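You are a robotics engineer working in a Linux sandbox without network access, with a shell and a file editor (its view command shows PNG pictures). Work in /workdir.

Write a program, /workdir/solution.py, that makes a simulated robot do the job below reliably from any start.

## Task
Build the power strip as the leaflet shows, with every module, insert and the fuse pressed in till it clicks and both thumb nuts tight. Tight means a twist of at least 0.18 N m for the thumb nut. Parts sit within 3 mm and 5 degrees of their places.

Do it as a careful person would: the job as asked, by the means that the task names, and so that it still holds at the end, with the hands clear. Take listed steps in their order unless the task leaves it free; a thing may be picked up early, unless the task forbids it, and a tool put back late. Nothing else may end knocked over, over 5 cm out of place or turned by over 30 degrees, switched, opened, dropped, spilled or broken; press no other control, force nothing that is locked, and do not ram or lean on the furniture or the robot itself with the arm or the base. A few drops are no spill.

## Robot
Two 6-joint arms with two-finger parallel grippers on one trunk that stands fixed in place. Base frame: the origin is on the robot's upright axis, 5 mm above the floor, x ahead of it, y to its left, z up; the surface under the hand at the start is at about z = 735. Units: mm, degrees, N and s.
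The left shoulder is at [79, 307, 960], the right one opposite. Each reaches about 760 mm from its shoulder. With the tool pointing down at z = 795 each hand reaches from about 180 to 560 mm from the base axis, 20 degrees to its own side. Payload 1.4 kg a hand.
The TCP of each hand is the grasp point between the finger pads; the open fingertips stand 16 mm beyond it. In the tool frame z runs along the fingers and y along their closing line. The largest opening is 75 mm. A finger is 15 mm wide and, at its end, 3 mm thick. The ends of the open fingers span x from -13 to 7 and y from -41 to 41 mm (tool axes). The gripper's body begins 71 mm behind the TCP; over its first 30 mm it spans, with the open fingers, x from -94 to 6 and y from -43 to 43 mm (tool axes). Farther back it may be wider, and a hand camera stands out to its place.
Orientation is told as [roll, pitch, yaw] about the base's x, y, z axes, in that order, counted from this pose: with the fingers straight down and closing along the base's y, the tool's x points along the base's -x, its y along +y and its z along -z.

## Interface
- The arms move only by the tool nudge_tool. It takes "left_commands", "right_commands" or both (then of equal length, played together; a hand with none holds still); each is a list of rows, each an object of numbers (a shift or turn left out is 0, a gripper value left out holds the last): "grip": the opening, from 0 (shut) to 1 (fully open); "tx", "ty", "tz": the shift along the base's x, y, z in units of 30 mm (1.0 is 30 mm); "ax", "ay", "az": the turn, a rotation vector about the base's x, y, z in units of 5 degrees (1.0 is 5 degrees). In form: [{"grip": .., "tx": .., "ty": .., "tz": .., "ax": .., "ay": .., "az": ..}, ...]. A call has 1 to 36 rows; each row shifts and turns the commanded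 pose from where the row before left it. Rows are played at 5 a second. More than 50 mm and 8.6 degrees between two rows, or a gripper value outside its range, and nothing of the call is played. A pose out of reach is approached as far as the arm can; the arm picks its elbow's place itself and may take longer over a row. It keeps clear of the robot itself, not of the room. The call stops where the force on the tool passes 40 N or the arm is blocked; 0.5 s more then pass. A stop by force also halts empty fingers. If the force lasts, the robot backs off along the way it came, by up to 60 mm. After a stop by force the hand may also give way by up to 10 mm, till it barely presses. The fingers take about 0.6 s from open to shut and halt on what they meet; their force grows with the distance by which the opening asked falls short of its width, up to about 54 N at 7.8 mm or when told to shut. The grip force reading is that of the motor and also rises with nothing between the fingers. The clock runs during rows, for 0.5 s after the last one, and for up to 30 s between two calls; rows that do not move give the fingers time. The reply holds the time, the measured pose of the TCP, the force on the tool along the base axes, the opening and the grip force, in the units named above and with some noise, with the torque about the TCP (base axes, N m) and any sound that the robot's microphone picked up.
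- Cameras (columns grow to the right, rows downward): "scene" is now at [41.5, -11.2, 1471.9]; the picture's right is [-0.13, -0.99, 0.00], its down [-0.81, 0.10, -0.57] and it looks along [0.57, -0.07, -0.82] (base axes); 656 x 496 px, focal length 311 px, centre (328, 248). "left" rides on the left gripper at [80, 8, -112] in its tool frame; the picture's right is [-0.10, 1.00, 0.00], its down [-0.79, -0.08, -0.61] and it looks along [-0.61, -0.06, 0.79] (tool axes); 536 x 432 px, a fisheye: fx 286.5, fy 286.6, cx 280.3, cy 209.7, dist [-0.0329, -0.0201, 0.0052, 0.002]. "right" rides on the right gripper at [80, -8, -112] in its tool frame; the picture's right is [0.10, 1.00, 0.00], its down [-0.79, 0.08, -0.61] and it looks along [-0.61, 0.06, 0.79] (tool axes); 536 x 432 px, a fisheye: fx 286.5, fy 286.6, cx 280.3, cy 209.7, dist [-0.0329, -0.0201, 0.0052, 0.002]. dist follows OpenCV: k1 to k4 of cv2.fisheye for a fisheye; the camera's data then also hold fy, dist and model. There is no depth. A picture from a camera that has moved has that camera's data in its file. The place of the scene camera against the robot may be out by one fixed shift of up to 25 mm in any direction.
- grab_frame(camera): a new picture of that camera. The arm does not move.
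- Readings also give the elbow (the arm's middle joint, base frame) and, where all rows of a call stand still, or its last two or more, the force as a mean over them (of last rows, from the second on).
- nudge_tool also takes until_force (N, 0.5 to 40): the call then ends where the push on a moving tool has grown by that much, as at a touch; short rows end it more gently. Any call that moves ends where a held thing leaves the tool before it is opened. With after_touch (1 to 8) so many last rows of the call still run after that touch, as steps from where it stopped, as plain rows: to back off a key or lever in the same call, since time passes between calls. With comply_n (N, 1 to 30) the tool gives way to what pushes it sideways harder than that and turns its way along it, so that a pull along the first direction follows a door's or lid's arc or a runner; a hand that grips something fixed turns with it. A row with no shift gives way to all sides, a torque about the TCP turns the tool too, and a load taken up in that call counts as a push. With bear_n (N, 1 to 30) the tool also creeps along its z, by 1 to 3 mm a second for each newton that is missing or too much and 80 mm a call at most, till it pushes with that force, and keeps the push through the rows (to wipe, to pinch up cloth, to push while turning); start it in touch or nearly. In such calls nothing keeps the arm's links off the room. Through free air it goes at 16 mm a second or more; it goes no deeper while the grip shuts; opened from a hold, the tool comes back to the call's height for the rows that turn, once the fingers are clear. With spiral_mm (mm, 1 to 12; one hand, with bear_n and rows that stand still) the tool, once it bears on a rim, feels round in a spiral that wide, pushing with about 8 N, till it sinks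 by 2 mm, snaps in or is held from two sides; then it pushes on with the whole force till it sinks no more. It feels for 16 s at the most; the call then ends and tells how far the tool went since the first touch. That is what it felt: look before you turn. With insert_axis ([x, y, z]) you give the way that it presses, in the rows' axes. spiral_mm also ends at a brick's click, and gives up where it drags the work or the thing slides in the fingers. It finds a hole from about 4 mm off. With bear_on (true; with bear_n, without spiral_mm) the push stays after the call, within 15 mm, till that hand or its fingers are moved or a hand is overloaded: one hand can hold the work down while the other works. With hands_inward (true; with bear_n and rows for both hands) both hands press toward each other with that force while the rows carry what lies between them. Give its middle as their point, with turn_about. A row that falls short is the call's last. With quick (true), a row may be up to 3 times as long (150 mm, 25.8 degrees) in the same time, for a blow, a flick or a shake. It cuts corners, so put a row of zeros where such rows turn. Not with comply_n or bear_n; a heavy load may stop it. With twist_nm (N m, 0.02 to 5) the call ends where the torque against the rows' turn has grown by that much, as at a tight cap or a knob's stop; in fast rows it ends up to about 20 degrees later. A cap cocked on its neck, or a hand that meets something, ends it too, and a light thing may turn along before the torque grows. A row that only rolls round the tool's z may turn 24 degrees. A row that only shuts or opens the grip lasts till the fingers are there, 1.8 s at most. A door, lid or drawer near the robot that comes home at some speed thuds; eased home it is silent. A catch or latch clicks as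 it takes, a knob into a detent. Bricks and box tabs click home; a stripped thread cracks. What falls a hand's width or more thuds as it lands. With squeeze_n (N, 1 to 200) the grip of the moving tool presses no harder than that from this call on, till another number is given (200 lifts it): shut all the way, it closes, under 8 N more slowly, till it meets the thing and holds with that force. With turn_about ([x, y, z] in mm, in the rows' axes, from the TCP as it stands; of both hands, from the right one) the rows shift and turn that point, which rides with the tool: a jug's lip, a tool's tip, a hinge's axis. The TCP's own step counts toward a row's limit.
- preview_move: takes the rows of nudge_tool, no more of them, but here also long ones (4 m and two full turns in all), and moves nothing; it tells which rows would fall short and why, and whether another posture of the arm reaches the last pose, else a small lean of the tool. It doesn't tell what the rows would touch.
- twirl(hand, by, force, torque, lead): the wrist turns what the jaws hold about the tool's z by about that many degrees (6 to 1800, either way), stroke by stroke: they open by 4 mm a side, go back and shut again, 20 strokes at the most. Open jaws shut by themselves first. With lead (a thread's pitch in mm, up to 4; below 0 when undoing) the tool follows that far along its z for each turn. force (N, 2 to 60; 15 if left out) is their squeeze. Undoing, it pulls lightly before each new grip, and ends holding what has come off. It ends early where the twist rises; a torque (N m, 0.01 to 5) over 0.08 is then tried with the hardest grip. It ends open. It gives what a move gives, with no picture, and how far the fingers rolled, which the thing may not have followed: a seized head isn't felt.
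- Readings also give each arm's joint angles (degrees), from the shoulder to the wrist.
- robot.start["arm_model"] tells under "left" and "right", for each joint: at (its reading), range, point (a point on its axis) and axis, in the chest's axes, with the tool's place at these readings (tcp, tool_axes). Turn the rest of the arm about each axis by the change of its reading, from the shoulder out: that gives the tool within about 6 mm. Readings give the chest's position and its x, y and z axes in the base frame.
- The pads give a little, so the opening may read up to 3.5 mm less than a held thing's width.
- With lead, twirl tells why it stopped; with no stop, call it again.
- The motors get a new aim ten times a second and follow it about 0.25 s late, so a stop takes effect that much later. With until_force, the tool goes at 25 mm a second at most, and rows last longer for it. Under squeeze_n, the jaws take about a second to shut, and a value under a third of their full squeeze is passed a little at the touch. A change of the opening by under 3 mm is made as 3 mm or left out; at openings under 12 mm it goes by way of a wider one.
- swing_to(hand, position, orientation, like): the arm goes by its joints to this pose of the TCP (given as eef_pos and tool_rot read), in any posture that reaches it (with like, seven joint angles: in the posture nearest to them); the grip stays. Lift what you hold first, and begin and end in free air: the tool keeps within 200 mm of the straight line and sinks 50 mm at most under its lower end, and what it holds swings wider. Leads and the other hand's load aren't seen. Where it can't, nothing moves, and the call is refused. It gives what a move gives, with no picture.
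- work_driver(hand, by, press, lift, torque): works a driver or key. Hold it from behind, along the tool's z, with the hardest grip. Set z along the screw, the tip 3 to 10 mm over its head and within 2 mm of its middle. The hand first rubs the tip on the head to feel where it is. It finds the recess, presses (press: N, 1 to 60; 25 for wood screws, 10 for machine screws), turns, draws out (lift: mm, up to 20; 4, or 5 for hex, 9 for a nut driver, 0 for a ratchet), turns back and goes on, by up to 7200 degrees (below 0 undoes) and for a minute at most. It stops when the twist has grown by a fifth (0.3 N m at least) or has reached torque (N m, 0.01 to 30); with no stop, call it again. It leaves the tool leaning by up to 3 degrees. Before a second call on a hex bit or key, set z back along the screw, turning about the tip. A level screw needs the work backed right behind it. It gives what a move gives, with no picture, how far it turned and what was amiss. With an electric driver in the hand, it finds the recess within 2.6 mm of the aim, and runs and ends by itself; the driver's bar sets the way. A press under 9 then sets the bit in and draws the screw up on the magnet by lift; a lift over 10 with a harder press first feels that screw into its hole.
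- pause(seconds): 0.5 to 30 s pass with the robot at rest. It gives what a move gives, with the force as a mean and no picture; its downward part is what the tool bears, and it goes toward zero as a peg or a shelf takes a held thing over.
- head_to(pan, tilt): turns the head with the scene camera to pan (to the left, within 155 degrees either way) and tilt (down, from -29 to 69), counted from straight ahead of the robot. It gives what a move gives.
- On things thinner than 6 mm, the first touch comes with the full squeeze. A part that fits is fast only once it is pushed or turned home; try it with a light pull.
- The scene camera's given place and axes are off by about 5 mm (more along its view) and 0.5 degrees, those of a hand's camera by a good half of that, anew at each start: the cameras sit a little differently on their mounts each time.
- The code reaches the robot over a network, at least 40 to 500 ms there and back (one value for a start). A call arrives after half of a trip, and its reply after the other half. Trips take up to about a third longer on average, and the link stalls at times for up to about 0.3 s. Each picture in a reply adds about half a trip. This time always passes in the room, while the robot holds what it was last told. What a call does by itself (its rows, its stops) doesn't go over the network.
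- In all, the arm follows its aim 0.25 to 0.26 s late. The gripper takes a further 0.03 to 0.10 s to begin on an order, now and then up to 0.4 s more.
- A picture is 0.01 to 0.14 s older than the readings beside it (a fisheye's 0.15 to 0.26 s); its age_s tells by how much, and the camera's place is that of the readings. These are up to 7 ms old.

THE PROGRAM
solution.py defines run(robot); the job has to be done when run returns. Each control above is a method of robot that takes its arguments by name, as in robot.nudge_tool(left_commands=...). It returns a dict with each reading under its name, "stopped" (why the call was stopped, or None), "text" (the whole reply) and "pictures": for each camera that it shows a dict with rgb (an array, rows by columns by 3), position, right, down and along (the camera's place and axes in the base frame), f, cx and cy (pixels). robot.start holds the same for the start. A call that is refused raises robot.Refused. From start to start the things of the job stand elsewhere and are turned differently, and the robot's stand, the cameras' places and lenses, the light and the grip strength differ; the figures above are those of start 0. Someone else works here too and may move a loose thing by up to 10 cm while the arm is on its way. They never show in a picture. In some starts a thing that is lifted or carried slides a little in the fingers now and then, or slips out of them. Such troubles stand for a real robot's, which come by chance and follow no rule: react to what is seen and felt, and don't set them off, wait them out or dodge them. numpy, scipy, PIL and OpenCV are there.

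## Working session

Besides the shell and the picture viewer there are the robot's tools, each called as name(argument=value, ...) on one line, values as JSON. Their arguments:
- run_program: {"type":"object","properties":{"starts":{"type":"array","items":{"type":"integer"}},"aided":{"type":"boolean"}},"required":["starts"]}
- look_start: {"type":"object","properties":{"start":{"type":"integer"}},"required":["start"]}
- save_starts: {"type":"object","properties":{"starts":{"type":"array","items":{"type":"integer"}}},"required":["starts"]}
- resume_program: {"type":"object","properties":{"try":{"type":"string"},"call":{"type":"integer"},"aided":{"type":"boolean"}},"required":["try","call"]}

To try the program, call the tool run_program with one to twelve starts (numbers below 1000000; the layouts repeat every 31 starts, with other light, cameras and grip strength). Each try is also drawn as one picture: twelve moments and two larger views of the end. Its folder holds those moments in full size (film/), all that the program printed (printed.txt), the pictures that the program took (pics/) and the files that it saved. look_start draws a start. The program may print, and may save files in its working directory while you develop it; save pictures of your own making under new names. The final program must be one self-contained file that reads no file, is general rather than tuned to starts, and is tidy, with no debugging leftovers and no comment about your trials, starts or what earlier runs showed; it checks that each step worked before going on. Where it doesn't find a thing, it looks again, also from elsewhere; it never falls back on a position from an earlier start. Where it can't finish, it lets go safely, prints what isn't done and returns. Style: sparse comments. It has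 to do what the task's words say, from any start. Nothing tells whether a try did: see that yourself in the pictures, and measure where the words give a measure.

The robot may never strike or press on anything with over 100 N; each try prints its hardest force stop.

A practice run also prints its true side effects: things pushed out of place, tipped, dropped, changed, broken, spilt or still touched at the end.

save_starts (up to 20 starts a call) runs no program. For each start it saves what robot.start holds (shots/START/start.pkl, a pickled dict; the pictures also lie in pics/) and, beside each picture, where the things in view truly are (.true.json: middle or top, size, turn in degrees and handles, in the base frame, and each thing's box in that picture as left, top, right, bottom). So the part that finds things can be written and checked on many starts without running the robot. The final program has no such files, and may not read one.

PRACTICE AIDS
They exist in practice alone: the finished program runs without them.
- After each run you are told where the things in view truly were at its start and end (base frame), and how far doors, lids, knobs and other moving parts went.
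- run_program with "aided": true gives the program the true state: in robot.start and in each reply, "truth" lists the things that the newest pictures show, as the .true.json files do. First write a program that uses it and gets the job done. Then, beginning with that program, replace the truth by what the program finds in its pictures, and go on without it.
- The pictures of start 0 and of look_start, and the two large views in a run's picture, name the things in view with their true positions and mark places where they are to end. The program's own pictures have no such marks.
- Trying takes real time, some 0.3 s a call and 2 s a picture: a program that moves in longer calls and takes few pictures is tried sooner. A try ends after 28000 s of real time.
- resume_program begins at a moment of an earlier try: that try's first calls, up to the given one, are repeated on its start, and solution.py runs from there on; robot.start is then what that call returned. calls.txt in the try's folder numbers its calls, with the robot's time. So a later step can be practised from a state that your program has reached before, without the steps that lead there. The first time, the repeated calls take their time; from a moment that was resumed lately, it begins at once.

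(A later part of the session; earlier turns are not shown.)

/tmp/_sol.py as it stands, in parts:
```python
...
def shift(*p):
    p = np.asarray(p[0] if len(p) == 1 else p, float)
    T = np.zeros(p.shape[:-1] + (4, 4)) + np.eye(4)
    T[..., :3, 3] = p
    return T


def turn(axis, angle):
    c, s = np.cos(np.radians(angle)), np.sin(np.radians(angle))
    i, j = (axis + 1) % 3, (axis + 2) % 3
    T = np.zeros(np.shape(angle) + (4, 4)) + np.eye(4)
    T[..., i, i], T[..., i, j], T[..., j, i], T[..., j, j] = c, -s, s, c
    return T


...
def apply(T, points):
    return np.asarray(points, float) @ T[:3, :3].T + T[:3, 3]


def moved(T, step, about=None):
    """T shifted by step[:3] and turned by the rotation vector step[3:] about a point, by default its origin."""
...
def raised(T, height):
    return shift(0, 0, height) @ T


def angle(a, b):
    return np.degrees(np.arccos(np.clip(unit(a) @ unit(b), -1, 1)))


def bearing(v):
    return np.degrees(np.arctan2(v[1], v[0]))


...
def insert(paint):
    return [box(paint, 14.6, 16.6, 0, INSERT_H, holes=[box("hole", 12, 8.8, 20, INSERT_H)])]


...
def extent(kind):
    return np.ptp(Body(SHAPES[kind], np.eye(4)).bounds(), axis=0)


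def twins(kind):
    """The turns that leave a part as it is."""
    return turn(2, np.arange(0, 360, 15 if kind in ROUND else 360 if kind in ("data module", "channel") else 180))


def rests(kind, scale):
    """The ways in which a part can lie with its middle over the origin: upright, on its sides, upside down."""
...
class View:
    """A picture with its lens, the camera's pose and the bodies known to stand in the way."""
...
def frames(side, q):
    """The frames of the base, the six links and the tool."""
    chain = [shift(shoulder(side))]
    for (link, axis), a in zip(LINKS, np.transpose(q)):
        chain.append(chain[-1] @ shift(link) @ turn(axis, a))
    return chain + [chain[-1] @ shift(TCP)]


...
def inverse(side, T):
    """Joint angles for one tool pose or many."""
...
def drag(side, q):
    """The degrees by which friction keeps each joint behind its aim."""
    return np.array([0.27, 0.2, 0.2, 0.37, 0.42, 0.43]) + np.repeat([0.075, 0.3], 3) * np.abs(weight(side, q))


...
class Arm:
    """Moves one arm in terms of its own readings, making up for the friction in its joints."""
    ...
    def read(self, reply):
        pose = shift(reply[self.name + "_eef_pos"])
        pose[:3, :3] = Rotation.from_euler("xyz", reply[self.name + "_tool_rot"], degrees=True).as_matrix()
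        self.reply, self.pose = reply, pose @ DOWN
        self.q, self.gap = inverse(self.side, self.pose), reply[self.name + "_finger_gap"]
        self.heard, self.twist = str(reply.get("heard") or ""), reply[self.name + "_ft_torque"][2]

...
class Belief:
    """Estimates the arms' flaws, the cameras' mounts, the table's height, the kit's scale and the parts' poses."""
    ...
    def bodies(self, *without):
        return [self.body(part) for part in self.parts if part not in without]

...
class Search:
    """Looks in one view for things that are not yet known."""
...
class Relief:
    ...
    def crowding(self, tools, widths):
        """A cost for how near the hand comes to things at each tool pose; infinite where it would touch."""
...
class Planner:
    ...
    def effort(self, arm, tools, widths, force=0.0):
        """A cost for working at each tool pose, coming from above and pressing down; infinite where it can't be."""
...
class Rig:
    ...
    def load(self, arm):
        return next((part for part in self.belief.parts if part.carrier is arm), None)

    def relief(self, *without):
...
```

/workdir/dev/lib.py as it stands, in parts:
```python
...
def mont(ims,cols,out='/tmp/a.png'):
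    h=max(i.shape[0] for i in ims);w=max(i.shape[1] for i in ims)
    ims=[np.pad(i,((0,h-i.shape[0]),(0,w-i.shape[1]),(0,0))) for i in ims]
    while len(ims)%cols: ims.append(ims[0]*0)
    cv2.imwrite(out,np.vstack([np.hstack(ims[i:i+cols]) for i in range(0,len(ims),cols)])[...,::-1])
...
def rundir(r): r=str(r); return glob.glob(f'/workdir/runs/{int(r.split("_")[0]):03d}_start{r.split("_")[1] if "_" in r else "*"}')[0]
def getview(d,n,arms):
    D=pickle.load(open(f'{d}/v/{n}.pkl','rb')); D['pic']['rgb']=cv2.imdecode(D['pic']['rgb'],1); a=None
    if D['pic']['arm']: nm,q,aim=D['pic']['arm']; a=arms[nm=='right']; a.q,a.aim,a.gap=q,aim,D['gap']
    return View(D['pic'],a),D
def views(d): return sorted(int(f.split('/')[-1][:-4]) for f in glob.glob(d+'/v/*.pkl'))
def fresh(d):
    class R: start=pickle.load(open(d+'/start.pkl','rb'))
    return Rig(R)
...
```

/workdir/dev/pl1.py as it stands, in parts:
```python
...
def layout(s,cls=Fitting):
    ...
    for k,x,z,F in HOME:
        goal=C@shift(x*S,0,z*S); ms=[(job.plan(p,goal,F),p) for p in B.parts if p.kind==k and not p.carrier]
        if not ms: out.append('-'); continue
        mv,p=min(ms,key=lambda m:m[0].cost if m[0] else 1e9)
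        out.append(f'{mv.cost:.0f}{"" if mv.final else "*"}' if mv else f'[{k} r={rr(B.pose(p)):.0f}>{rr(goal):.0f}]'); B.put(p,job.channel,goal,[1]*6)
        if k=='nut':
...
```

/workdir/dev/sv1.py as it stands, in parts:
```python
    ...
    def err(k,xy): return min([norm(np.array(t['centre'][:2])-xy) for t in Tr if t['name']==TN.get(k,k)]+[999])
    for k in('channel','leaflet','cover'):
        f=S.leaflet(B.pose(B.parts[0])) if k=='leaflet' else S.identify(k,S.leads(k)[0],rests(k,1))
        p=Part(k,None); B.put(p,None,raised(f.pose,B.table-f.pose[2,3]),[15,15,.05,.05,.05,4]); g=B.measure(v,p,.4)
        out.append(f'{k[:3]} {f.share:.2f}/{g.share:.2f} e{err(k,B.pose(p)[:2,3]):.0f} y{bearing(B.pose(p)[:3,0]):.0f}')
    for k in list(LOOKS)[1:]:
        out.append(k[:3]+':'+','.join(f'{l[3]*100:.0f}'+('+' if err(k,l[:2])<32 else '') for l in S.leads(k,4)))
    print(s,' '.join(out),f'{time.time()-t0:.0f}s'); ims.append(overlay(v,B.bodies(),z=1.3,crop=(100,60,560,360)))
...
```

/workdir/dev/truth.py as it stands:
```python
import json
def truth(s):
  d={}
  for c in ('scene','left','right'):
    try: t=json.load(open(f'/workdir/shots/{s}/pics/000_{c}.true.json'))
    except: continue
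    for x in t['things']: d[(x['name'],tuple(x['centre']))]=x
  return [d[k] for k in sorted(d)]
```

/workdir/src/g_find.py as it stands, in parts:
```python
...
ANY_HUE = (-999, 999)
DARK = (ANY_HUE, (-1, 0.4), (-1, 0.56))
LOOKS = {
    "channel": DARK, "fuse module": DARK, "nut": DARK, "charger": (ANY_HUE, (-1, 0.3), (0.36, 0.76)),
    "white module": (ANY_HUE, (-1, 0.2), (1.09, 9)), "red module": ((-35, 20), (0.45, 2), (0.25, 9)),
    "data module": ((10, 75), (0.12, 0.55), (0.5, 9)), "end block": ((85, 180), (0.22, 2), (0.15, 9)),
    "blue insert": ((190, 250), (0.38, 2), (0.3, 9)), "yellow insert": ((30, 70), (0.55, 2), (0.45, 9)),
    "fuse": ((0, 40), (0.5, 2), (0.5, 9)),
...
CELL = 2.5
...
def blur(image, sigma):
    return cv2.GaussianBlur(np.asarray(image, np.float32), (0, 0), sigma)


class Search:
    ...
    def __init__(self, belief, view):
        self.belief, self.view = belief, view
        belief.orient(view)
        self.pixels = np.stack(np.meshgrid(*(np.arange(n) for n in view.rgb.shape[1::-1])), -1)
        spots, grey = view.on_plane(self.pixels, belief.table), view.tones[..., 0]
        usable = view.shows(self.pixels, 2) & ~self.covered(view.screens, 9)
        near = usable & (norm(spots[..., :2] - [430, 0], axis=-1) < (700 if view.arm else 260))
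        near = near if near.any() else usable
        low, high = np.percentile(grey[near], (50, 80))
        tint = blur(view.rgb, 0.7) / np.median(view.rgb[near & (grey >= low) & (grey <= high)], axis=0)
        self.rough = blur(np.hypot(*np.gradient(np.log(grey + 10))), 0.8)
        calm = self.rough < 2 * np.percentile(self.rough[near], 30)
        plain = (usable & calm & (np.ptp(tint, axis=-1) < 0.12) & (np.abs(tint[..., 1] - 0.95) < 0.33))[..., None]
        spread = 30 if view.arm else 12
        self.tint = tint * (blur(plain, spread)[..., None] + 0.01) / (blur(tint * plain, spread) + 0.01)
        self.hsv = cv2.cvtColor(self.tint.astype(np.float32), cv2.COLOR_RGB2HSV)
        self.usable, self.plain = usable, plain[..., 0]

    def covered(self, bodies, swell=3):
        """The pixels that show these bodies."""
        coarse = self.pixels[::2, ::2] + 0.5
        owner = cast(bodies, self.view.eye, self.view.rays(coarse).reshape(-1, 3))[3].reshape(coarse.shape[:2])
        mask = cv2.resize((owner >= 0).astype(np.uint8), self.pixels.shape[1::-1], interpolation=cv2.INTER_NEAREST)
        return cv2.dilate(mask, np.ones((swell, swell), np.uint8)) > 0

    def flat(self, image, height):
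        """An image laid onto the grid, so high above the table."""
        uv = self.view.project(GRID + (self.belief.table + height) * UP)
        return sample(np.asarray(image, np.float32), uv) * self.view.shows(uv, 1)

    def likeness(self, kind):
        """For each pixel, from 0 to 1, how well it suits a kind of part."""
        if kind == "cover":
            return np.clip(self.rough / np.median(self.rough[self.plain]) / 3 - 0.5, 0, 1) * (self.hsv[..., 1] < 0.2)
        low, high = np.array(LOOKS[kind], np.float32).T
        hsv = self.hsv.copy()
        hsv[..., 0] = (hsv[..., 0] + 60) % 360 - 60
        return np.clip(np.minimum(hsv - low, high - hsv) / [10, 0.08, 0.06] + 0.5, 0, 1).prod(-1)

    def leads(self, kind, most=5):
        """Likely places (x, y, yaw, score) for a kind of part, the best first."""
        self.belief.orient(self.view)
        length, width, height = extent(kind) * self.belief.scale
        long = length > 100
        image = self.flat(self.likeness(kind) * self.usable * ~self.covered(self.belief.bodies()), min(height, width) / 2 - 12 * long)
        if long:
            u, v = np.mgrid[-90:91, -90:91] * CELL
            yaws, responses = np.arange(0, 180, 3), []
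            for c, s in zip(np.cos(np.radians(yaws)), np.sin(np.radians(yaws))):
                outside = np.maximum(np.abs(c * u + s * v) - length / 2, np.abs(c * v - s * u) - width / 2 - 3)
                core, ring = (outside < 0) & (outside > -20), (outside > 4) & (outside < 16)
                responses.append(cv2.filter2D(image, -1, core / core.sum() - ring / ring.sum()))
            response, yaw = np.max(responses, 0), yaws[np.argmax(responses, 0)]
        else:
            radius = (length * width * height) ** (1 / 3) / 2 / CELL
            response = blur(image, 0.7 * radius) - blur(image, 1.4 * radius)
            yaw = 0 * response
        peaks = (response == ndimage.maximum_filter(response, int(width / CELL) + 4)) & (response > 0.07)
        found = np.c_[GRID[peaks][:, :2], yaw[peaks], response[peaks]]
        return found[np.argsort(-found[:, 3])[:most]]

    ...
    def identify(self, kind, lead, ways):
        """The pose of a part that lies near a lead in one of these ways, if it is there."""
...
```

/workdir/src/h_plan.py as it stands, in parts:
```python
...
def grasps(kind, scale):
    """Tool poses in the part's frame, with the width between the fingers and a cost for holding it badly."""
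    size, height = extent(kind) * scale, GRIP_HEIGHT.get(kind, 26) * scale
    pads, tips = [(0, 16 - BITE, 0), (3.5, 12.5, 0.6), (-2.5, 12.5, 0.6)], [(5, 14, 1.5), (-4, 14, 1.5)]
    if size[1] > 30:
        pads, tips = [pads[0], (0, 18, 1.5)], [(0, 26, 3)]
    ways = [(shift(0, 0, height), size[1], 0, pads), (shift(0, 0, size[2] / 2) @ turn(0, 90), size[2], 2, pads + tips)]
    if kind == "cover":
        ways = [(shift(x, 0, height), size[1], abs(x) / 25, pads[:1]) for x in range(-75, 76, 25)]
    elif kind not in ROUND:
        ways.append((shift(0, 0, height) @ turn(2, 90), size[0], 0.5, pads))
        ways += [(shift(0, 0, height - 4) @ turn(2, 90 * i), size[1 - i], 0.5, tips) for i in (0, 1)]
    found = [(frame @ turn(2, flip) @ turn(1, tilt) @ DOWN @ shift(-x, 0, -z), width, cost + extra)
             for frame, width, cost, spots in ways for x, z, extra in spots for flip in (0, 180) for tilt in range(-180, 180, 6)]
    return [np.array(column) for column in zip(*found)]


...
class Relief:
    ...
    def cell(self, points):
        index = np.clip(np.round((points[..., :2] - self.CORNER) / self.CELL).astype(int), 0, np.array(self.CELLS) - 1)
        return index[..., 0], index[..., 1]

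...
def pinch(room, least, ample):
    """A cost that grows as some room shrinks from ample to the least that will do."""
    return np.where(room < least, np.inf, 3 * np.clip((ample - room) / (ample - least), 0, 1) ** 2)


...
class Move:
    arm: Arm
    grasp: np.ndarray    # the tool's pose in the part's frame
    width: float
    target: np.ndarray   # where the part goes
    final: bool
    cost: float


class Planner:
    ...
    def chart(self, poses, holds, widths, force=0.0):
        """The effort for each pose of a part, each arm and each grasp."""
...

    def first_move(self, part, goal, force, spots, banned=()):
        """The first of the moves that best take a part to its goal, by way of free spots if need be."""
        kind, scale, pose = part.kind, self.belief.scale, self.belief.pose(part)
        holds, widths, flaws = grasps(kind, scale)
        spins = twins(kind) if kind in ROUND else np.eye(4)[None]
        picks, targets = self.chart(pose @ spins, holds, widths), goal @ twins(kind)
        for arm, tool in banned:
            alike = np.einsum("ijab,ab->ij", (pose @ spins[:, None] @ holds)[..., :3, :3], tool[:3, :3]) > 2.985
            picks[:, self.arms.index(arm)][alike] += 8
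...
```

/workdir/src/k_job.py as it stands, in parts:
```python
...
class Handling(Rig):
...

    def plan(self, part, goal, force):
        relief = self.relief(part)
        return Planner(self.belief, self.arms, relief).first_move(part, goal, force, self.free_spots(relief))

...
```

View /tmp/a.png

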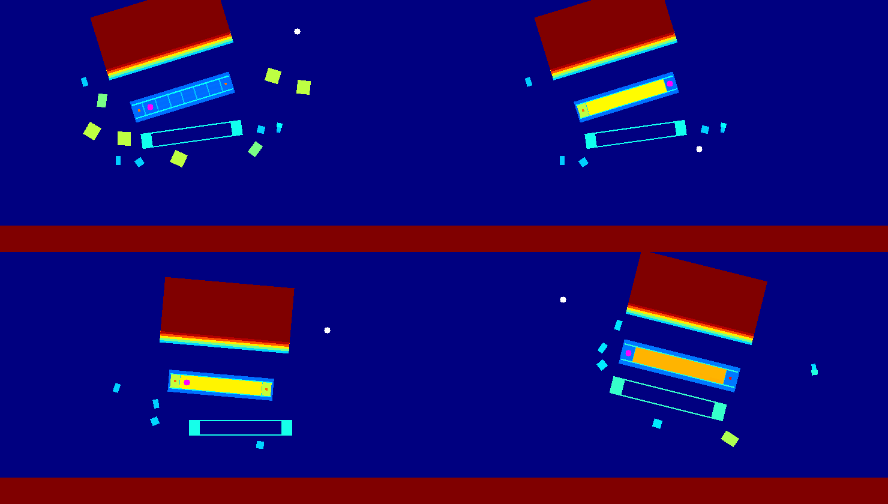

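```bash
cd /workdir && export OMP_NUM_THREADS=1 && python3 - <<'E'
p='src/h_plan.py'; s=open(p).read()
s=s.replace("pads, tips = [pads[0], (0, 18, 1.5)], [(0, 26, 3)]","pads, tips = pads[:1], [(0, 22, 1.5), (7, 24, 3), (-6, 24, 3)]")
s=s.replace("abs(x) / 25, pads[:1]) for x","abs(x) / 25, [*pads, (0, 15, 1)]) for x")
s=s.replace("ways += [(shift(0, 0, height - 4) @ turn(2, 90 * i), size[1 - i], 0.5, tips) for i in (0, 1)]","ways += [(shift(0, 0, height - 4) @ turn(2, 90 * i), size[1 - i], 0.5, tips) for i in (0, 1)]")
a=s.index('    def first_move')
s=s[:a]+'''    def first_move(self, part, goals, force, spots, banned=()):
        """The first of the moves that best take a part to a goal, by way of free spots if need be.

        Each goal is a pose with a cost."""
        kind, scale, pose = part.kind, self.belief.scale, self.belief.pose(part)
        holds, widths, flaws = grasps(kind, scale)
        targets = np.concatenate([goal @ twins(kind) for goal, _ in goals])
        to_go, finals = np.repeat([cost for _, cost in goals], len(twins(kind))), len(targets)
        places, toll = self.chart(targets, holds, widths, force), flaws + 5

        def best(skew=0):
            """With a skew the fingers close askew, which only does for moving the part as it lies."""
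            middle = apply(pose, extent(kind)[2] * scale / 2 * UP)
            spins = inv(pose) @ moved(pose, np.r_[0, 0, 0, skew * UP], middle) @ twins(kind)[:None if kind in ROUND else 1]
            picks = self.chart(pose @ spins, holds, widths + abs(skew) / 3)
            for arm, tool in banned:
                alike = np.einsum("ijab,ab->ij", (pose @ spins[:, None] @ holds)[..., :3, :3], tool[:3, :3]) > 2.985
                picks[:, self.arms.index(arm)][alike] += 8
            barred = (np.arange(len(targets)) < finals) | (targets[:, 2, 2] - pose[2, 2] > 0.5)
            onward = places + np.where(barred & bool(skew), np.inf, to_go)[:, None, None]
            total = picks + toll + onward.min(0) + abs(skew) / 2
            spin, arm, hold = np.unravel_index(total.argmin(), total.shape)
            target = onward[:, arm, hold].argmin()
            return Move(self.arms[arm], spins[spin] @ holds[hold], widths[hold] + abs(skew) / 3, abs(skew),
                        targets[target] @ inv(spins[spin]), target < finals, total.min())

        moves = [best()]
        if moves[0].cost > 11:
            lean = angle(pose[2, :3], UP)
            ways = [rest for rest in rests(kind, scale) if lean > 135 or min(angle(rest[2, :3], up) for up in (UP, pose[2, :3])) < 20]
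            yaws = turn(2, np.arange(0, 360, 15))
            stages = np.array([shift(*spot, self.belief.table) @ yaws @ rest for rest in ways for spot in spots]).reshape(-1, 4, 4)
            staged, risk = self.chart(stages, holds, widths), self.risk(kind, stages)
            targets, places, to_go = np.r_[targets, stages], np.r_[places, staged], np.r_[to_go, np.full(len(stages), np.inf)]
            for _ in range(4):
                left = (staged + toll + (places + to_go[:, None, None]).min(0)).min((1, 2)).reshape(-1, len(yaws))
                free = (kind in ROUND) & (np.abs(stages[::len(yaws), 2, 2:3]) > 0.9)
                to_go[finals:] = np.where(free, left.min(1, keepdims=True), left).ravel() + risk
            moves = [best(skew) for skew in (0, -12, 12, -24, 24, -36, 36)]
        return min(moves, key=lambda move: move.cost)

    def risk(self, kind, stages):
        """A cost for leaving a part on the table at each of these poses."""
        length, width, height = extent(kind) * self.belief.scale
        spine = np.array([(x, 0, height / 2, 1) for x in np.linspace(-1, 1, 9) * (length - width) / 2])
        room = self.relief.room[self.relief.cell(spine @ stages.transpose(0, 2, 1))].min(1) - np.hypot(width, height) / 2
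        return pinch(room, 6, 45) + (kind == "fuse") * stages[:, 2, 2] * 4


'''
s=s.replace("    width: float\n    target","    width: float\n    skew: float\n    target")
open(p,'w').write(s)
p='src/k_job.py'; s=open(p).read()
s=s.replace("def plan(self, part, goal, force):","def plan(self, part, goals, force):").replace("first_move(part, goal, force","first_move(part, goals, force")
open(p,'w').write(s)
p='dev/pl1.py'; s=open(p).read()
s=s.replace("job.plan(p,goal,F)","job.plan(p,[(goal,0)]+[(raised(goal,24*S),4)]*(k=='end block'),F)").replace("m[0].cost if m[0] else 1e9","m[0].cost").replace("""{"" if mv.final else "*"}' if mv else""","""{"" if mv.final else "*"}{"^"*int(mv.final and mv.target[2,3]>goal[2,3]+1)}{"/%d"%mv.skew if mv.skew else ""}' if mv.cost<1e9 else""")
open(p,'w').write(s)
E
(python3 dev/pl1.py 0 1 4 6 7 > /tmp/o1 2>&1 &  python3 dev/pl1.py 10 11 15 16 17 > /tmp/o2 2>&1; wait); cat /tmp/o1 /tmp/o2
```

```text
0 6 5 9 6 7 7 6 13 9 10 10 7 5(240) 6(97) 5s
1 6 6 11* 11* 6 6 7 11 13* 22* 27* 6 5(232) 7(90) 18s
4 [fuse module r=736>486] 6 12* 14* 8 9 7 13^ 13* 20* 27* 7 5(225) 8(60) 20s
6 6 5 6 6 7 13* 6 7 21*/12 16* 15* 7 5(225) 5(97) 14s
7 6 11 6 11* 9 11* 13^ 7 7 20* 23* 6 7(127) 5(82) 18s
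10 9 8 7 6 8 11* 7 14^ 13* 16* 20* 7 6(187) 5(120) 18s
11 6 5 13* 13* 7 7 6 7 22* 15* 17* 7 5(217) 5(127) 17s
15 5 7 7 10 6 7 6 6 18* 15* 15* 7 5(217) 5(97) 13s
16 10 10 6 6 15* 6 12^ 15* 13* 16* 17* 7 6(150) 9(135) 20s
17 19* 6 10 14* 6 13* 6 7 13* 21* 22* 6 5(210) 6(75) 19s
```

```bash
cd /workdir && export OMP_NUM_THREADS=1 && cat > /tmp/p1.py <<'E'
import sys; sys.path.insert(0,'/workdir/dev')
from pl1 import *
for s in (4,17):
  job=layout(s); B=job.belief; S=B.scale; k='fuse module'; p=[p for p in B.parts if p.kind==k][0]; print(B.pose(p)[:3,3],S)
  pl=Planner(B,job.arms,job.relief(p)); holds,widths,flaws=grasps(k,S); arm=job.arms[int(B.pose(p)[1,3]<0)]
  for sk in (-45,-36,-24,0,24,36,45):
    T=B.pose(p)@turn(2,sk)@holds; ok=(np.abs(T[:,2,1])<.17)&(T[:,2,2]<-.2); T,W=T[ok],widths[ok]
    cr=pl.relief.crowding(T,W); q=inverse(arm.side,T); miss=norm(frames(arm.side,np.clip(q,LOWEST+3,HIGHEST-3))[-1][:,:3,3]-T[:,:3,3],axis=1)
    i=np.where(np.isfinite(cr),-miss,-1e9).argmax(); print(sk,'miss %.0f'%miss[i],q[i].round(),'lean %.0f'%angle(-T[i,:3,2],UP),flaws[ok][i],cr[i],pl.effort(arm,T,W).min())
print(HAND[HAND[:,0]>40])
E
python3 /tmp/p1.py | sed 's/np.int64//g'; cat shots/4/pics/000_scene.true.json | python3 -c "
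import json,sys
for t in json.load(sys.stdin)['things']: print(t['name'],t['centre'],t['size'],t['yaw'])"
```

```text
[ 794. -253.  740.] 0.9320652173913043
-45 miss 47 [  3.  81.  41.  16.  -1. 179.] lean 42 3.5 4.62322432232545 inf
-36 miss 41 [  1.  83.  36.  19.  -9. 170.] lean 42 3.5 1.6232243223254508 inf
-24 miss 94 [ -1.  93.  14.  16. -23. -15.] lean 60 2.0 3.4091072522741097 inf
0 miss 121 [ -5.  91.  14.  30. -45. -36.] lean 60 2.0 2.7091072522741095 inf
24 miss 110 [   9.   94.   14.   33.   17. -161.] lean 42 3.5 2.3232243223254505 inf
36 miss 43 [   6.   85.   31.   22.    7. -173.] lean 42 2.0 3.518707318473454 inf
45 miss 47 [  3.  81.  41.  16.  -1. 179.] lean 42 3.5 4.62322432232545 inf
[ 770. -111.  749.] 1.048913043478261
-45 miss 116 [24. 90. 14. 29. 44. 33.] lean 60 2.0 1.253799801482104 inf
-36 miss 103 [22. 91. 14. 23. 36. 24.] lean 60 2.0 1.253799801482104 inf
-24 miss 41 [  21.   89.   24.   23.   21. -159.] lean 48 3.5 1.7370619497325275 inf
0 miss 0 [15. 84. 29.  7. -1. -1.] lean 60 3.5 0.0 3.426873123952407
24 miss 95 [  9.  92.  14.  19. -26. -17.] lean 60 2.0 1.253799801482104 inf
36 miss 105 [  7.  91.  14.  25. -38. -26.] lean 60 2.0 1.253799801482104 inf
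45 miss 116 [24. 90. 14. 29. 44. 33.] lean 60 2.0 1.253799801482104 inf
[[  86.  -20. -106.    0.]
 [  86.   20. -106.    0.]
 [  99.  -20. -120.    0.]
 [  99.   20. -120.    0.]
 [  86.  -20. -134.    0.]
 [  86.   20. -134.    0.]
 [  45.  -20. -118.    0.]
 [  45.   20. -118.    0.]]
module channel [575.0, 131.0, 766.0] [343.0, 71.0, 51.0] -73.0
end block [564.0, 399.0, 754.0] [28.0, 42.0, 28.0] 83.0
end block [402.0, -112.0, 754.0] [28.0, 42.0, 28.0] 53.0
strip cover [451.0, 100.0, 750.0] [336.0, 48.0, 19.0] -82.0
fuse module [794.0, -253.0, 757.0] [44.0, 42.0, 34.0] 140.0
mains module [437.0, 325.0, 757.0] [44.0, 42.0, 34.0] 178.0
mains module [608.0, -273.0, 757.0] [44.0, 42.0, 34.0] 174.0
mains module [646.0, -171.0, 757.0] [44.0, 42.0, 34.0] -107.0
charger module [462.0, 432.0, 757.0] [44.0, 42.0, 34.0] 149.0
data module [370.0, 143.0, 757.0] [44.0, 42.0, 34.0] -115.0
data insert [364.0, 345.0, 747.0] [14.0, 16.0, 27.0] 179.0
data insert [626.0, 457.0, 747.0] [14.0, 16.0, 27.0] 18.0
fuse carrier [472.0, -191.0, 748.0] [17.0, 17.0, 30.0] -10.0
thumb nut [467.0, -131.0, 747.0] [24.0, 23.0, 14.0] 167.0
thumb nut [358.0, 274.0, 747.0] [24.0, 23.0, 14.0] 35.0
visiting cards [546.0, -502.0, 750.0] [96.0, 58.0, 21.0] 16.0
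```

View /workdir/shots/4/pics/000_scene.png

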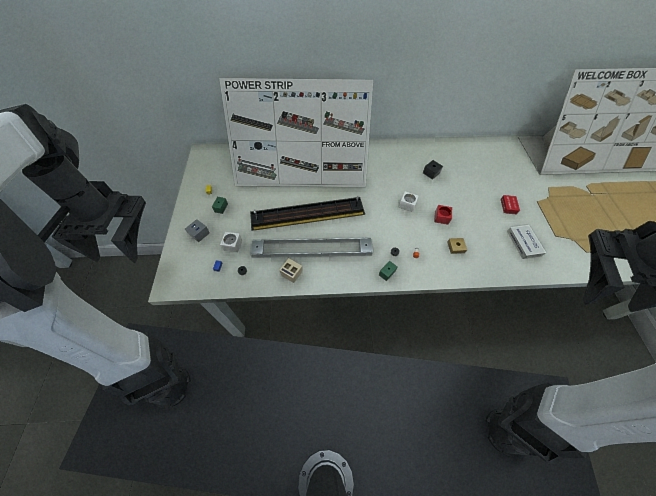

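```bash
cd /workdir && export OMP_NUM_THREADS=1
(python3 dev/sv1.py 0 1 2 4 5 6 7 8 9 10 > /tmp/o1 2>&1 &  python3 dev/sv1.py 11 12 13 14 15 16 17 18 19 20 > /tmp/o2 2>&1; wait); cat /tmp/o1 /tmp/o2 | sed 's/0\././g; s/ e999//; s/ y-\?[0-9]\+//g'
```

```text
0 cha .84/.91 e10 lea .85/.86 cov .37/.44 e315 fus:38,38,31,30 nut:46+,46+,37,33 cha:36,35,33,32 whi:39,39,33,31 red:45+,44 dat:45+,40,13,12 end:45+,44+ blu:39+ yel:44+,10 fus:28,27,27,26 3s
1 cha .23/.26 e788 lea .24/.28 cov .66/.68 e268 fus:42+,39,36,34 nut:45+,39,39,37 cha:38+,35,35,34 whi:36,35,33,32 red:44+,42,22,11 dat:42+,41,29,27 end:41+,41+ blu:43+ yel:43+,25,23,23 fus:20,20,19,19 3s
2 cha .39/.39 e315 lea .34/.36 cov .77/.82 e19 fus:40+,40,37,32 nut:46+,39,37,37 cha:41+,40,35,34 whi:36,33,32,31 red:43+,20 dat:40,40,32,26 end:43+,8 blu: yel:38+,18 fus:29+,29,20,18 4s
4 cha .72/.95 e15 lea .75/.86 cov .44/.45 e954 fus:41+,35,32,26 nut:46+,46+,38,30 cha:42+,36,35,33 whi:34,30,29,26 red:44+,43,10 dat:41,34+,28,23 end:45+,42+ blu:44+ yel:39+ fus:29+,7 2s
5 cha .84/.90 e21 lea .58/.62 cov .47/.48 e803 fus:42,31,29,27 nut:46+,45+,34,33 cha:36,32,32+,31 whi:36,35,34,29 red:41,9+,7 dat:43+,41,37,14 end:45+,23+ blu:43+ yel:41+ fus:29+,28,26,26 3s
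6 cha .14/.14 e395 lea .26/.32 cov .48/.53 e765 fus:44,38,36,35+ nut:46+,44+,36,35 cha:40+,39,38,37 whi:38,35,33,33 red:45,44+,8 dat:41,37,32,14 end:41+,15 blu:44+ yel:41+,25 fus:28,27,27,26 4s
7 cha .80/.95 e22 lea .62/.81 cov .50/.50 e360 fus:37+,35,34,30 nut:42+,39,38,35 cha:41+,40,38,35 whi:36,35,32,25 red:42+,36 dat:41,39+,29,17 end:44+ blu:44+ yel:45+ fus:34,33,30 3s
8 cha .76/.84 e5 lea .87/.87 cov .36/.42 e185 fus:37,35,32,32 nut:46+,46+,39,39 cha:38+,38,35,34 whi:32,32,31,29 red:45+,40 dat:38,33,13,9+ end:44+,42+ blu:43+,7 yel:45+ fus:30,29,13+ 4s
9 cha .38/.38 e407 lea .35/.38 cov .36/.42 e865 fus:41,39,37,34 nut:43+,40,40,38 cha:40,37,35,34 whi:34,30,29,29 red:41 dat:40,37,19,16 end:43+,42+ blu: yel:42+ fus:23+ 3s
10 cha .63/.92 e18 lea .68/.79 cov .64/.64 e166 fus:45+,37,36,34 nut:44+,44+,39,35 cha:38+,32,32,31 whi:34,33,28,28 red:45+,40,12 dat:45+,43,35,28 end:46+,43+ blu:44+ yel:22+ fus:29,28,28,28+ 2s
11 cha .25/.25 e725 lea .26/.29 cov .32/.43 e751 fus:42+,38,35,32 nut:46+,46+,43,36 cha:41,37,36,35 whi:43,39,39,39 red:40,8,7 dat:42,24,15,15 end:42+,28+ blu:39+ yel:14,13,13,13 fus:36,17,16,16 4s
12 cha .75/.93 e14 lea .65/.88 cov .55/.69 e273 fus:42+,36,34,33 nut:46+,46+,37,37 cha:40+,38,38,36 whi:30,24,23,22 red:45+,40 dat:43+,41,24,15 end:46+,45+ blu:42+ yel:45+ fus:22+,19,19,11 3s
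13 cha .24/.30 e436 lea .27/.29 cov .27/.34 e533 fus:40,39,38,37 nut:46+,46+,34,34 cha:40,40,35,32 whi:38,36,36,36 red:43,40 dat:40,24,23,23 end:46+,45+ blu:45+ yel:40+,35,34,31 fus:29,29,28,27 4s
14 cha .95/.95 e14 lea .63/.83 cov .44/.63 e206 fus:39+,33,32,32 nut:46+,45+,32,32 cha:43+,38,33,33 whi:32,32,31,29 red:41+,41,10 dat:42,32,28,26+ end:46+,40+ blu:44+ yel:46+ fus:28+,26,25,20 3s
15 cha .21/.27 e883 lea .92/.92 cov .56/.61 e206 fus:44+,37,36,36 nut:46+,45+,43,39 cha:39+,35,35,33 whi:37,36,33,30 red:43+,41,13,13 dat:42,35+,17,15 end:44+,44+ blu:44+ yel:44+,15,14,13 fus:39+,33,32,28 3s
16 cha .73/.90 e16 lea .68/.91 cov .48/.48 e403 fus:41,40,39,35 nut:46+,46+,37,35 cha:40+,38,34,32 whi:31,29,28,24 red:35 dat:46,31+,26,23 end:45+,44+ blu:43+ yel:45+ fus: 3s
17 cha .17/.14 e606 lea .23/.26 cov .32/.45 e415 fus:39,38,36,35 nut:46,44,39,38 cha:38,36,35,33 whi:40,37,36,22 red:32,9 dat:45,21,20,19 end:45,43 blu:38 yel:41,11,10,9 fus:36,11,11,11 4s
18 cha .36/.36 e527 lea .25/.24 cov .36/.44 e604 fus:37,36,32,32 nut:46+,45+,43,40 cha:40,39,35,32 whi:33,33,31,29 red:41 dat:42,40+,26,25 end:45+,43+ blu:45+ yel:43,10 fus:32,30,13 3s
19 cha .32/.33 e466 lea .35/.35 cov .33/.36 e549 fus:40,38,37+,34 nut:46+,45,39,33 cha:39,38,35,32 whi:37,36,36,36 red:44+,37 dat:42,41+,35,32 end:45+,43+ blu:44+ yel:43+,13,8 fus:28,25,23,15 3s
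20 cha .63/.92 e5 lea .93/.91 cov .45/.54 e437 fus:42+,35,32,27 nut:46+,46+,37,36 cha:38,34,34+,33 whi:38,37,36,34 red:40 dat:43,40,35+,14 end:46+,43+ blu:42+ yel:44+ fus:28,28,26,26+ 2s
```

```bash
cd /workdir && export OMP_NUM_THREADS=1 && cat > /tmp/p1.py <<'E'
import sys; sys.path.insert(0,'/workdir/dev')
from lib import *
ims=[]
for s in (1,6,9,11,13,17,18,19):
    st=pickle.load(open(f'/workdir/shots/{s}/start.pkl','rb'))
    class R: start=st
    arms=[Arm(R,h) for h in('left','right')]; B=Belief(st,arms); v=View(st['pictures']['scene']); S=Search(B,v)
    im=v.rgb.copy(); im[S.plain]*=np.array([.7,1.1,.7]); ims.append(cv2.resize(np.clip(im,0,255).astype('uint8'),None,fx=.7,fy=.7,interpolation=cv2.INTER_AREA))
d=rundir(17) if 0 else [d for d in sorted(glob.glob('runs/*')) if glob.glob(d+'/start.pkl')][-1]; job=fresh(d); v,D=getview(d,views(d)[0],job.arms); S=Search(job.belief,v)
im=v.rgb.copy(); im[S.plain]*=np.array([.7,1.1,.7]); ims.append(cv2.resize(np.clip(im,0,255).astype('uint8'),None,fx=.7,fy=.7,interpolation=cv2.INTER_AREA)); print(d)
mont(ims,3)
E
python3 /tmp/p1.py
```

```text
runs/024_start2
```

View /tmp/a.png

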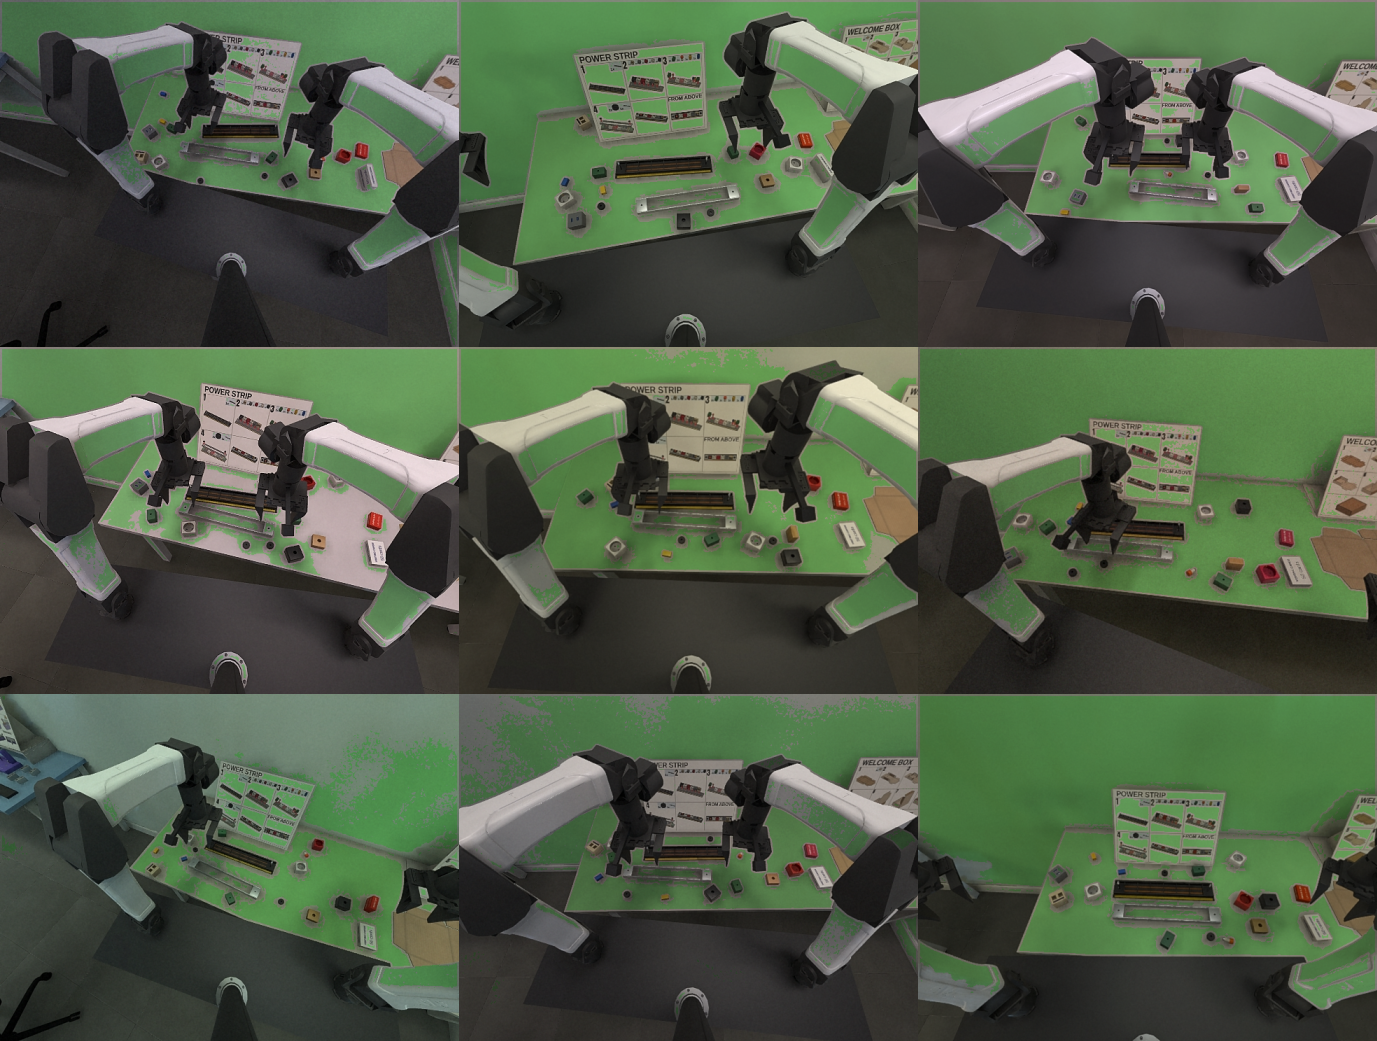

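```bash
cd /workdir && export OMP_NUM_THREADS=1 && python3 - <<'E'
p='src/g_find.py'; s=open(p).read()
s=s.replace('''"white module": (ANY_HUE, (-1, 0.2), (1.09, 9)), "red module"''','''"white module": PALE, "cover": PALE, "red module"''')
s=s.replace('''DARK = (ANY_HUE, (-1, 0.4), (-1, 0.56))''','''DARK, PALE = (ANY_HUE, (-1, 0.4), (-1, 0.56)), (ANY_HUE, (-1, 0.2), (0.55, 9))''')
a=s.index('        if kind == "cover":'); b=s.index('        low, high = np.array(LOOKS')
s=s[:a]+s[b:]
s=s.replace('''+ 0.5, 0, 1).prod(-1)
''','''+ 0.5, 0, 1).prod(-1) * (1 - self.plain * (LOOKS[kind] is PALE))
''')
s=s.replace('''        image = self.flat(self.likeness(kind) * self.usable * ~self.covered(self.belief.bodies()), min(height, width) / 2 - 12 * long)
''','''        level, free = min(height, width) / 2 - 12 * (kind == "channel"), self.usable & ~self.covered(self.belief.bodies(), 5)
        image, seen, plain = (self.flat(mask * free, level) for mask in (self.likeness(kind), 1, self.plain))
''')
s=s.replace('''            radius = (length * width * height) ** (1 / 3) / 2 / CELL
            response = blur(image, 0.7 * radius) - blur(image, 1.4 * radius)
            yaw = 0 * response
''','''            sigma = 0.5 * (length * width * height) ** (1 / 3) / CELL
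            (xx, xy), (_, yy) = (np.gradient(slope) for slope in np.gradient(blur(image, sigma) * -sigma ** 2))
            response, yaw = (xx + yy) / 2 - np.hypot((xx - yy) / 2, xy), 0 * xx
        response *= np.clip(4 * (blur(plain, 22) + 0.02) / (blur(seen, 22) + 0.03) - 0.5, 0, 1)
''').replace("(response > 0.07)","(response > 0.05)")
open(p,'w').write(s)
p='dev/sv1.py'; s=open(p).read()
s=s.replace("S.identify(k,S.leads(k)[0],rests(k,1))","max((S.identify(k,l,rests(k,1)) for l in S.leads(k,3)),key=lambda f:f.merit)")
s=s.replace("""    for k in list(LOOKS)[1:]:
        out.append(k[:3]+':'+','.join(f'{l[3]*100:.0f}'+('+' if err(k,l[:2])<32 else '') for l in S.leads(k,4)))""","""    for k in [k for k in LOOKS if k not in('channel','cover')]:
        out.append(k[:3]+':'+''.join('+' if err(k,l[:2])<36 else '.' for l in S.leads(k,6)))""")
s=s.replace("""out.append(f'{k[:3]} {f.share:.2f}/{g.share:.2f} e{err(k,B.pose(p)[:2,3]):.0f} y{bearing(B.pose(p)[:3,0]):.0f}')""","""out.append(f'{k[:3]} {g.share:.2f} e{err(k,B.pose(p)[:2,3]):.0f}')""")
open(p,'w').write(s)
E
(python3 dev/sv1.py 0 1 2 4 5 6 7 8 9 10 > /tmp/o1 2>&1 &  python3 dev/sv1.py 11 12 13 14 15 16 17 18 19 20 > /tmp/o2 2>&1; wait); cat /tmp/o1 /tmp/o2 | sed 's/0\././g; s/ e999//'
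```

```text
0 cha .91 e10 lea .86 cov .89 e17 fus:...... nut:++.... cha:+..... whi:.+.... red:+. dat:+.. end:++ blu:+ yel:+ fus:...... 5s
1 cha .38 e246 lea .32 cov .82 e14 fus:...... nut:++.... cha:+..... whi:..+... red:+. dat:.+.... end:++ blu:+ yel:+ fus:...... 5s
2 cha .32 e729 lea .20 cov .52 e427 fus:+..... nut:++.... cha:+..... whi:.+.... red:+ dat:.+.... end:++ blu:+ yel:+.. fus:.+.. 4s
4 cha .95 e14 lea .84 cov .46 e204 fus:.+.... nut:++.... cha:+..... whi:...+.. red:+.. dat:.+.... end:++ blu:+ yel:+ fus:+ 4s
5 cha .90 e21 lea .63 cov .85 e22 fus:...... nut:++.... cha:+..... whi:...... red:. dat:.+... end:+ blu:+ yel:+ fus:+.... 4s
6 cha .94 e7 lea .85 cov .57 e602 fus:...... nut:++.... cha:.+.... whi:+..... red:.+ dat:.+... end:++ blu:+ yel:+ fus:.... 4s
7 cha .24 e252 lea .25 cov .51 e448 fus:...... nut:...... cha:+..... whi:.+.... red:.+ dat:+... end:+ blu:+ yel:+ fus: 4s
8 cha .19 e703 lea .42 cov .57 e563 fus:...... nut:+..... cha:+..... whi:.+.... red:+... dat:...... end:++ blu:+ yel:+ fus:.... 5s
9 cha .32 e145 lea .57 cov .83 e6 fus:...... nut:++.... cha:..+... whi:+...+. red:. dat:...... end:++ blu: yel:+ fus:+ 4s
10 cha .92 e18 lea .79 cov .83 e23 fus:+..... nut:++.... cha:+..... whi:.++... red:+.. dat:.+.... end:++ blu:+ yel:+ fus:....+. 3s
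11 cha .18 e512 lea .34 cov .69 e80 fus:+..... nut:++.... cha:+..... whi:..+... red:. dat: end:+ blu:+ yel: fus:.. 5s
12 cha .75 e84 lea .82 cov .83 e15 fus:.+.... nut:++.... cha:+..... whi:...+.+ red:+. dat:.+.. end:++ blu:+ yel:+.. fus:+.... 5s
13 cha .31 e293 lea .25 cov .82 e33 fus:...... nut:...... cha:...... whi:...... red:.. dat:...... end:.. blu:. yel:. fus:...... 5s
14 cha .86 e71 lea .74 cov .59 e556 fus:...... nut:++.... cha:+..... whi:...... red:+.. dat:..+... end:+. blu:. yel:. fus:..... 4s
15 cha .88 e15 lea .66 cov .94 e11 fus:+..... nut:++.... cha:.+.... whi:+..... red:+.. dat:.+.. end:++ blu:+ yel:+ fus:+..... 4s
16 cha .90 e15 lea .90 cov .78 e86 fus:...... nut:+..... cha:+..... whi:..+.+. red:. dat:.+.... end:++ blu:+ yel:+ fus: 4s
17 cha .52 e114 lea .66 cov .83 e36 fus:.+.... nut:++.... cha:+..... whi:+..... red:+.. dat:...... end:++ blu:+ yel:+ fus:+. 5s
18 cha .57 e136 lea .87 cov .73 e629 fus:+..... nut:+..+.. cha:...... whi:...... red:+.. dat:.+.... end:+ blu:+ yel:+. fus:+..... 4s
19 cha .29 e349 lea .46 cov .88 e26 fus:.+.... nut:+..... cha:...... whi:...... red:.. dat:.+... end:++ blu:+ yel:+ fus:.... 4s
20 cha .92 e5 lea .91 cov .86 e1 fus:.+.... nut:++.... cha:.+.... whi:+..... red:. dat:.+... end:++ blu:+ yel:+ fus:..+.. 4s
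```

```bash
cd /workdir && export OMP_NUM_THREADS=1 && cat > /tmp/p1.py <<'E'
import sys; sys.path.insert(0,'/workdir/dev')
from lib import *
from truth import truth
ims=[]
for s in (7,8,12,14,4,6):
    st=pickle.load(open(f'/workdir/shots/{s}/start.pkl','rb'))
    class R: start=st
    arms=[Arm(R,h) for h in('left','right')]; B=Belief(st,arms); v=View(st['pictures']['scene']); S=Search(B,v)
    k,n=('channel','module channel') if s>6 else ('cover','strip cover')
    print(s,[(t['centre'],t['yaw']) for t in truth(s) if t['name']==n],S.leads(k,3).round(2).tolist())
    im=np.dstack([S.flat(S.likeness(k),10),S.flat(S.plain,10)*.6,S.flat(S.usable,10)*.3])*255
    ims.append(cv2.resize(im[::-1,::-1].astype('uint8'),None,fx=.7,fy=.7,interpolation=cv2.INTER_AREA))
mont(ims,3)
E
python3 /tmp/p1.py
```

```text
7 [([489.0, -141.0, 770.0], -108.0)] [[642.5, 562.5, 69.0, 0.2], [732.5, -142.5, 66.0, 0.2], [717.5, 672.5, 27.0, 0.2]]
8 [([478.0, -58.0, 760.0], -97.0)] [[120.0, -687.5, 0.0, 0.31], [147.5, -407.5, 90.0, 0.3], [212.5, -642.5, 132.0, 0.29]]
12 [([468.0, -87.0, 774.0], -104.0)] [[445.0, -230.0, 78.0, 0.27], [655.0, -275.0, 75.0, 0.27], [532.5, 162.5, 78.0, 0.26]]
14 [([473.0, -47.0, 763.0], -90.0)] [[630.0, -367.5, 159.0, 0.3], [150.0, -412.5, 90.0, 0.28], [502.5, -192.5, 90.0, 0.26]]
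4 [([451.0, 100.0, 750.0], -82.0)] [[685.0, 137.5, 90.0, 0.48], [675.0, 202.5, 99.0, 0.44], [682.5, -25.0, 87.0, 0.42]]
6 [([313.0, -63.0, 744.0], -90.0)] [[782.5, 330.0, 90.0, 0.64], [602.5, -12.5, 90.0, 0.63], [600.0, 32.5, 90.0, 0.59]]
```

View /tmp/a.png

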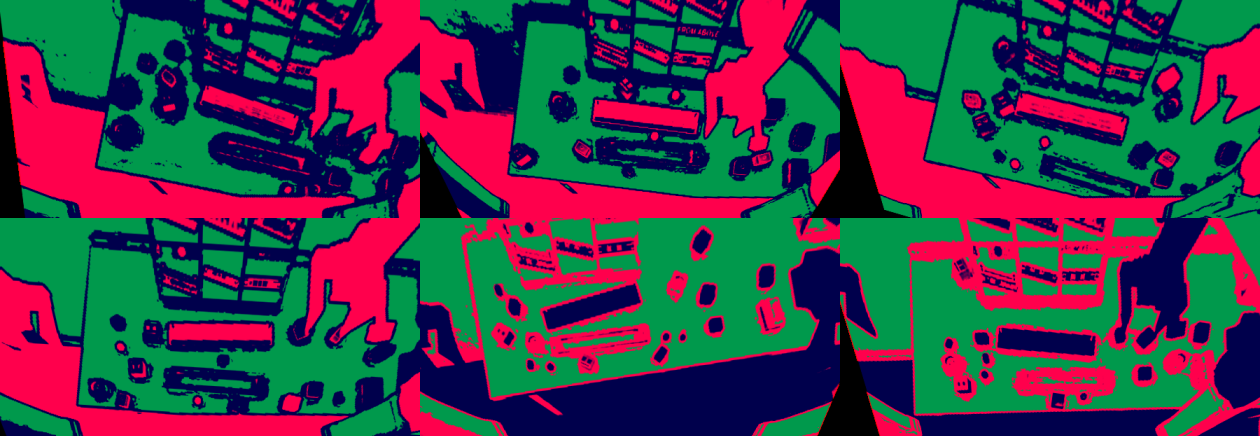

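```bash
cd /workdir && export OMP_NUM_THREADS=1 && python3 - <<'E'
p='src/g_find.py'; s=open(p).read()
s=s.replace("calm = self.rough < 2 * np.percentile(self.rough[near], 30)","calm = rough < 1.2 * np.percentile(rough[near], 30) + 0.017").replace("self.rough = blur","rough = blur")
s=s.replace('''        response *= np.clip(4 * (blur(plain, 22) + 0.02) / (blur(seen, 22) + 0.03) - 0.5, 0, 1)
''','''            response *= np.clip(5 * (blur(plain, 22) + 0.02) / (blur(seen, 22) + 0.03) - 0.5, 0, 1)
''')
open(p,'w').write(s)
E
python3 /tmp/p1.py | cut -c1-150; (python3 dev/sv1.py 0 4 5 6 7 8 > /tmp/o1 2>&1 &  python3 dev/sv1.py 10 12 14 15 16 20 > /tmp/o2 2>&1; wait); cat /tmp/o1 /tmp/o2 | sed 's/0\././g; s/ e999//'
```

```text
7 [([489.0, -141.0, 770.0], -108.0)] [[497.5, -135.0, 72.0, 0.47], [150.0, -325.0, 90.0, 0.43], [555.0, 665.0, 6.0, 0.43]]
8 [([478.0, -58.0, 760.0], -97.0)] [[477.5, -57.5, 84.0, 0.58], [390.0, 635.0, 48.0, 0.45], [470.0, -120.0, 84.0, 0.44]]
12 [([468.0, -87.0, 774.0], -104.0)] [[480.0, -85.0, 75.0, 0.5], [537.5, 657.5, 15.0, 0.47], [355.0, 485.0, 168.0, 0.46]]
14 [([473.0, -47.0, 763.0], -90.0)] [[475.0, -37.5, 90.0, 0.52], [150.0, -212.5, 90.0, 0.48], [165.0, 275.0, 87.0, 0.43]]
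4 [([451.0, 100.0, 750.0], -82.0)] [[460.0, 105.0, 99.0, 0.46], [120.0, 742.5, 90.0, 0.42], [850.0, -730.0, 90.0, 0.39]]
6 [([313.0, -63.0, 744.0], -90.0)] [[320.0, -57.5, 90.0, 0.64], [782.5, 290.0, 90.0, 0.53], [785.0, 37.5, 90.0, 0.51]]
0 cha .91 e10 lea .86 cov .90 e17 fus:...... nut:++.... cha:+..... whi:+..+.. red:+. dat:+.. end:++ blu:+ yel:+ fus:...... 4s
4 cha .95 e15 lea .86 cov .45 e954 fus:.+.... nut:++.... cha:+..... whi:+..+.. red:+.. dat:.+.... end:++ blu:+ yel:+ fus:+ 4s
5 cha .90 e21 lea .62 cov .85 e24 fus:...... nut:++.... cha:.+.... whi:...... red:. dat:.+... end:++ blu:+ yel:+ fus:+.... 4s
6 cha .94 e15 lea .85 cov .82 e16 fus:.+.... nut:++.... cha:.+.... whi:..+... red:.+ dat:.+... end:++ blu:+ yel:+ fus:.... 4s
7 cha .95 e22 lea .81 cov .57 e236 fus:.+.... nut:+....+ cha:.+.... whi:.....+ red:+. dat:.+... end:+ blu:+ yel:+ fus:... 4s
8 cha .84 e5 lea .87 cov .45 e588 fus:...... nut:++.... cha:..+... whi:.+.... red:+. dat:...+ end:++ blu:+ yel:+ fus:..+ 5s
10 cha .92 e18 lea .79 cov .83 e23 fus:+..... nut:++.... cha:+..... whi:++.... red:+.. dat:.+.... end:++ blu:+ yel:+ fus:...+.. 4s
12 cha .93 e14 lea .88 cov .81 e15 fus:+..... nut:++.... cha:+..... whi:+..+.. red:+. dat:.+... end:++ blu:+ yel:+ fus:+.... 5s
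14 cha .95 e14 lea .83 cov .92 e13 fus:+..... nut:++.... cha:+..... whi:.+.+.. red:+.. dat:...+.. end:++ blu:+ yel:+ fus:+..... 4s
15 cha .88 e15 lea .66 cov .94 e11 fus:+..... nut:++.... cha:.+.... whi:+..... red:+.. dat:.+.. end:++ blu:+ yel:+ fus:+..... 4s
16 cha .90 e16 lea .91 cov .84 e63 fus:...... nut:++.... cha:.+.... whi:.++... red:. dat:.+.... end:++ blu:+ yel:+ fus: 4s
20 cha .92 e5 lea .91 cov .86 e1 fus:.+.... nut:++.... cha:.+.... whi:+..... red:. dat:.+... end:++ blu:+ yel:+ fus:...+. 4s
```

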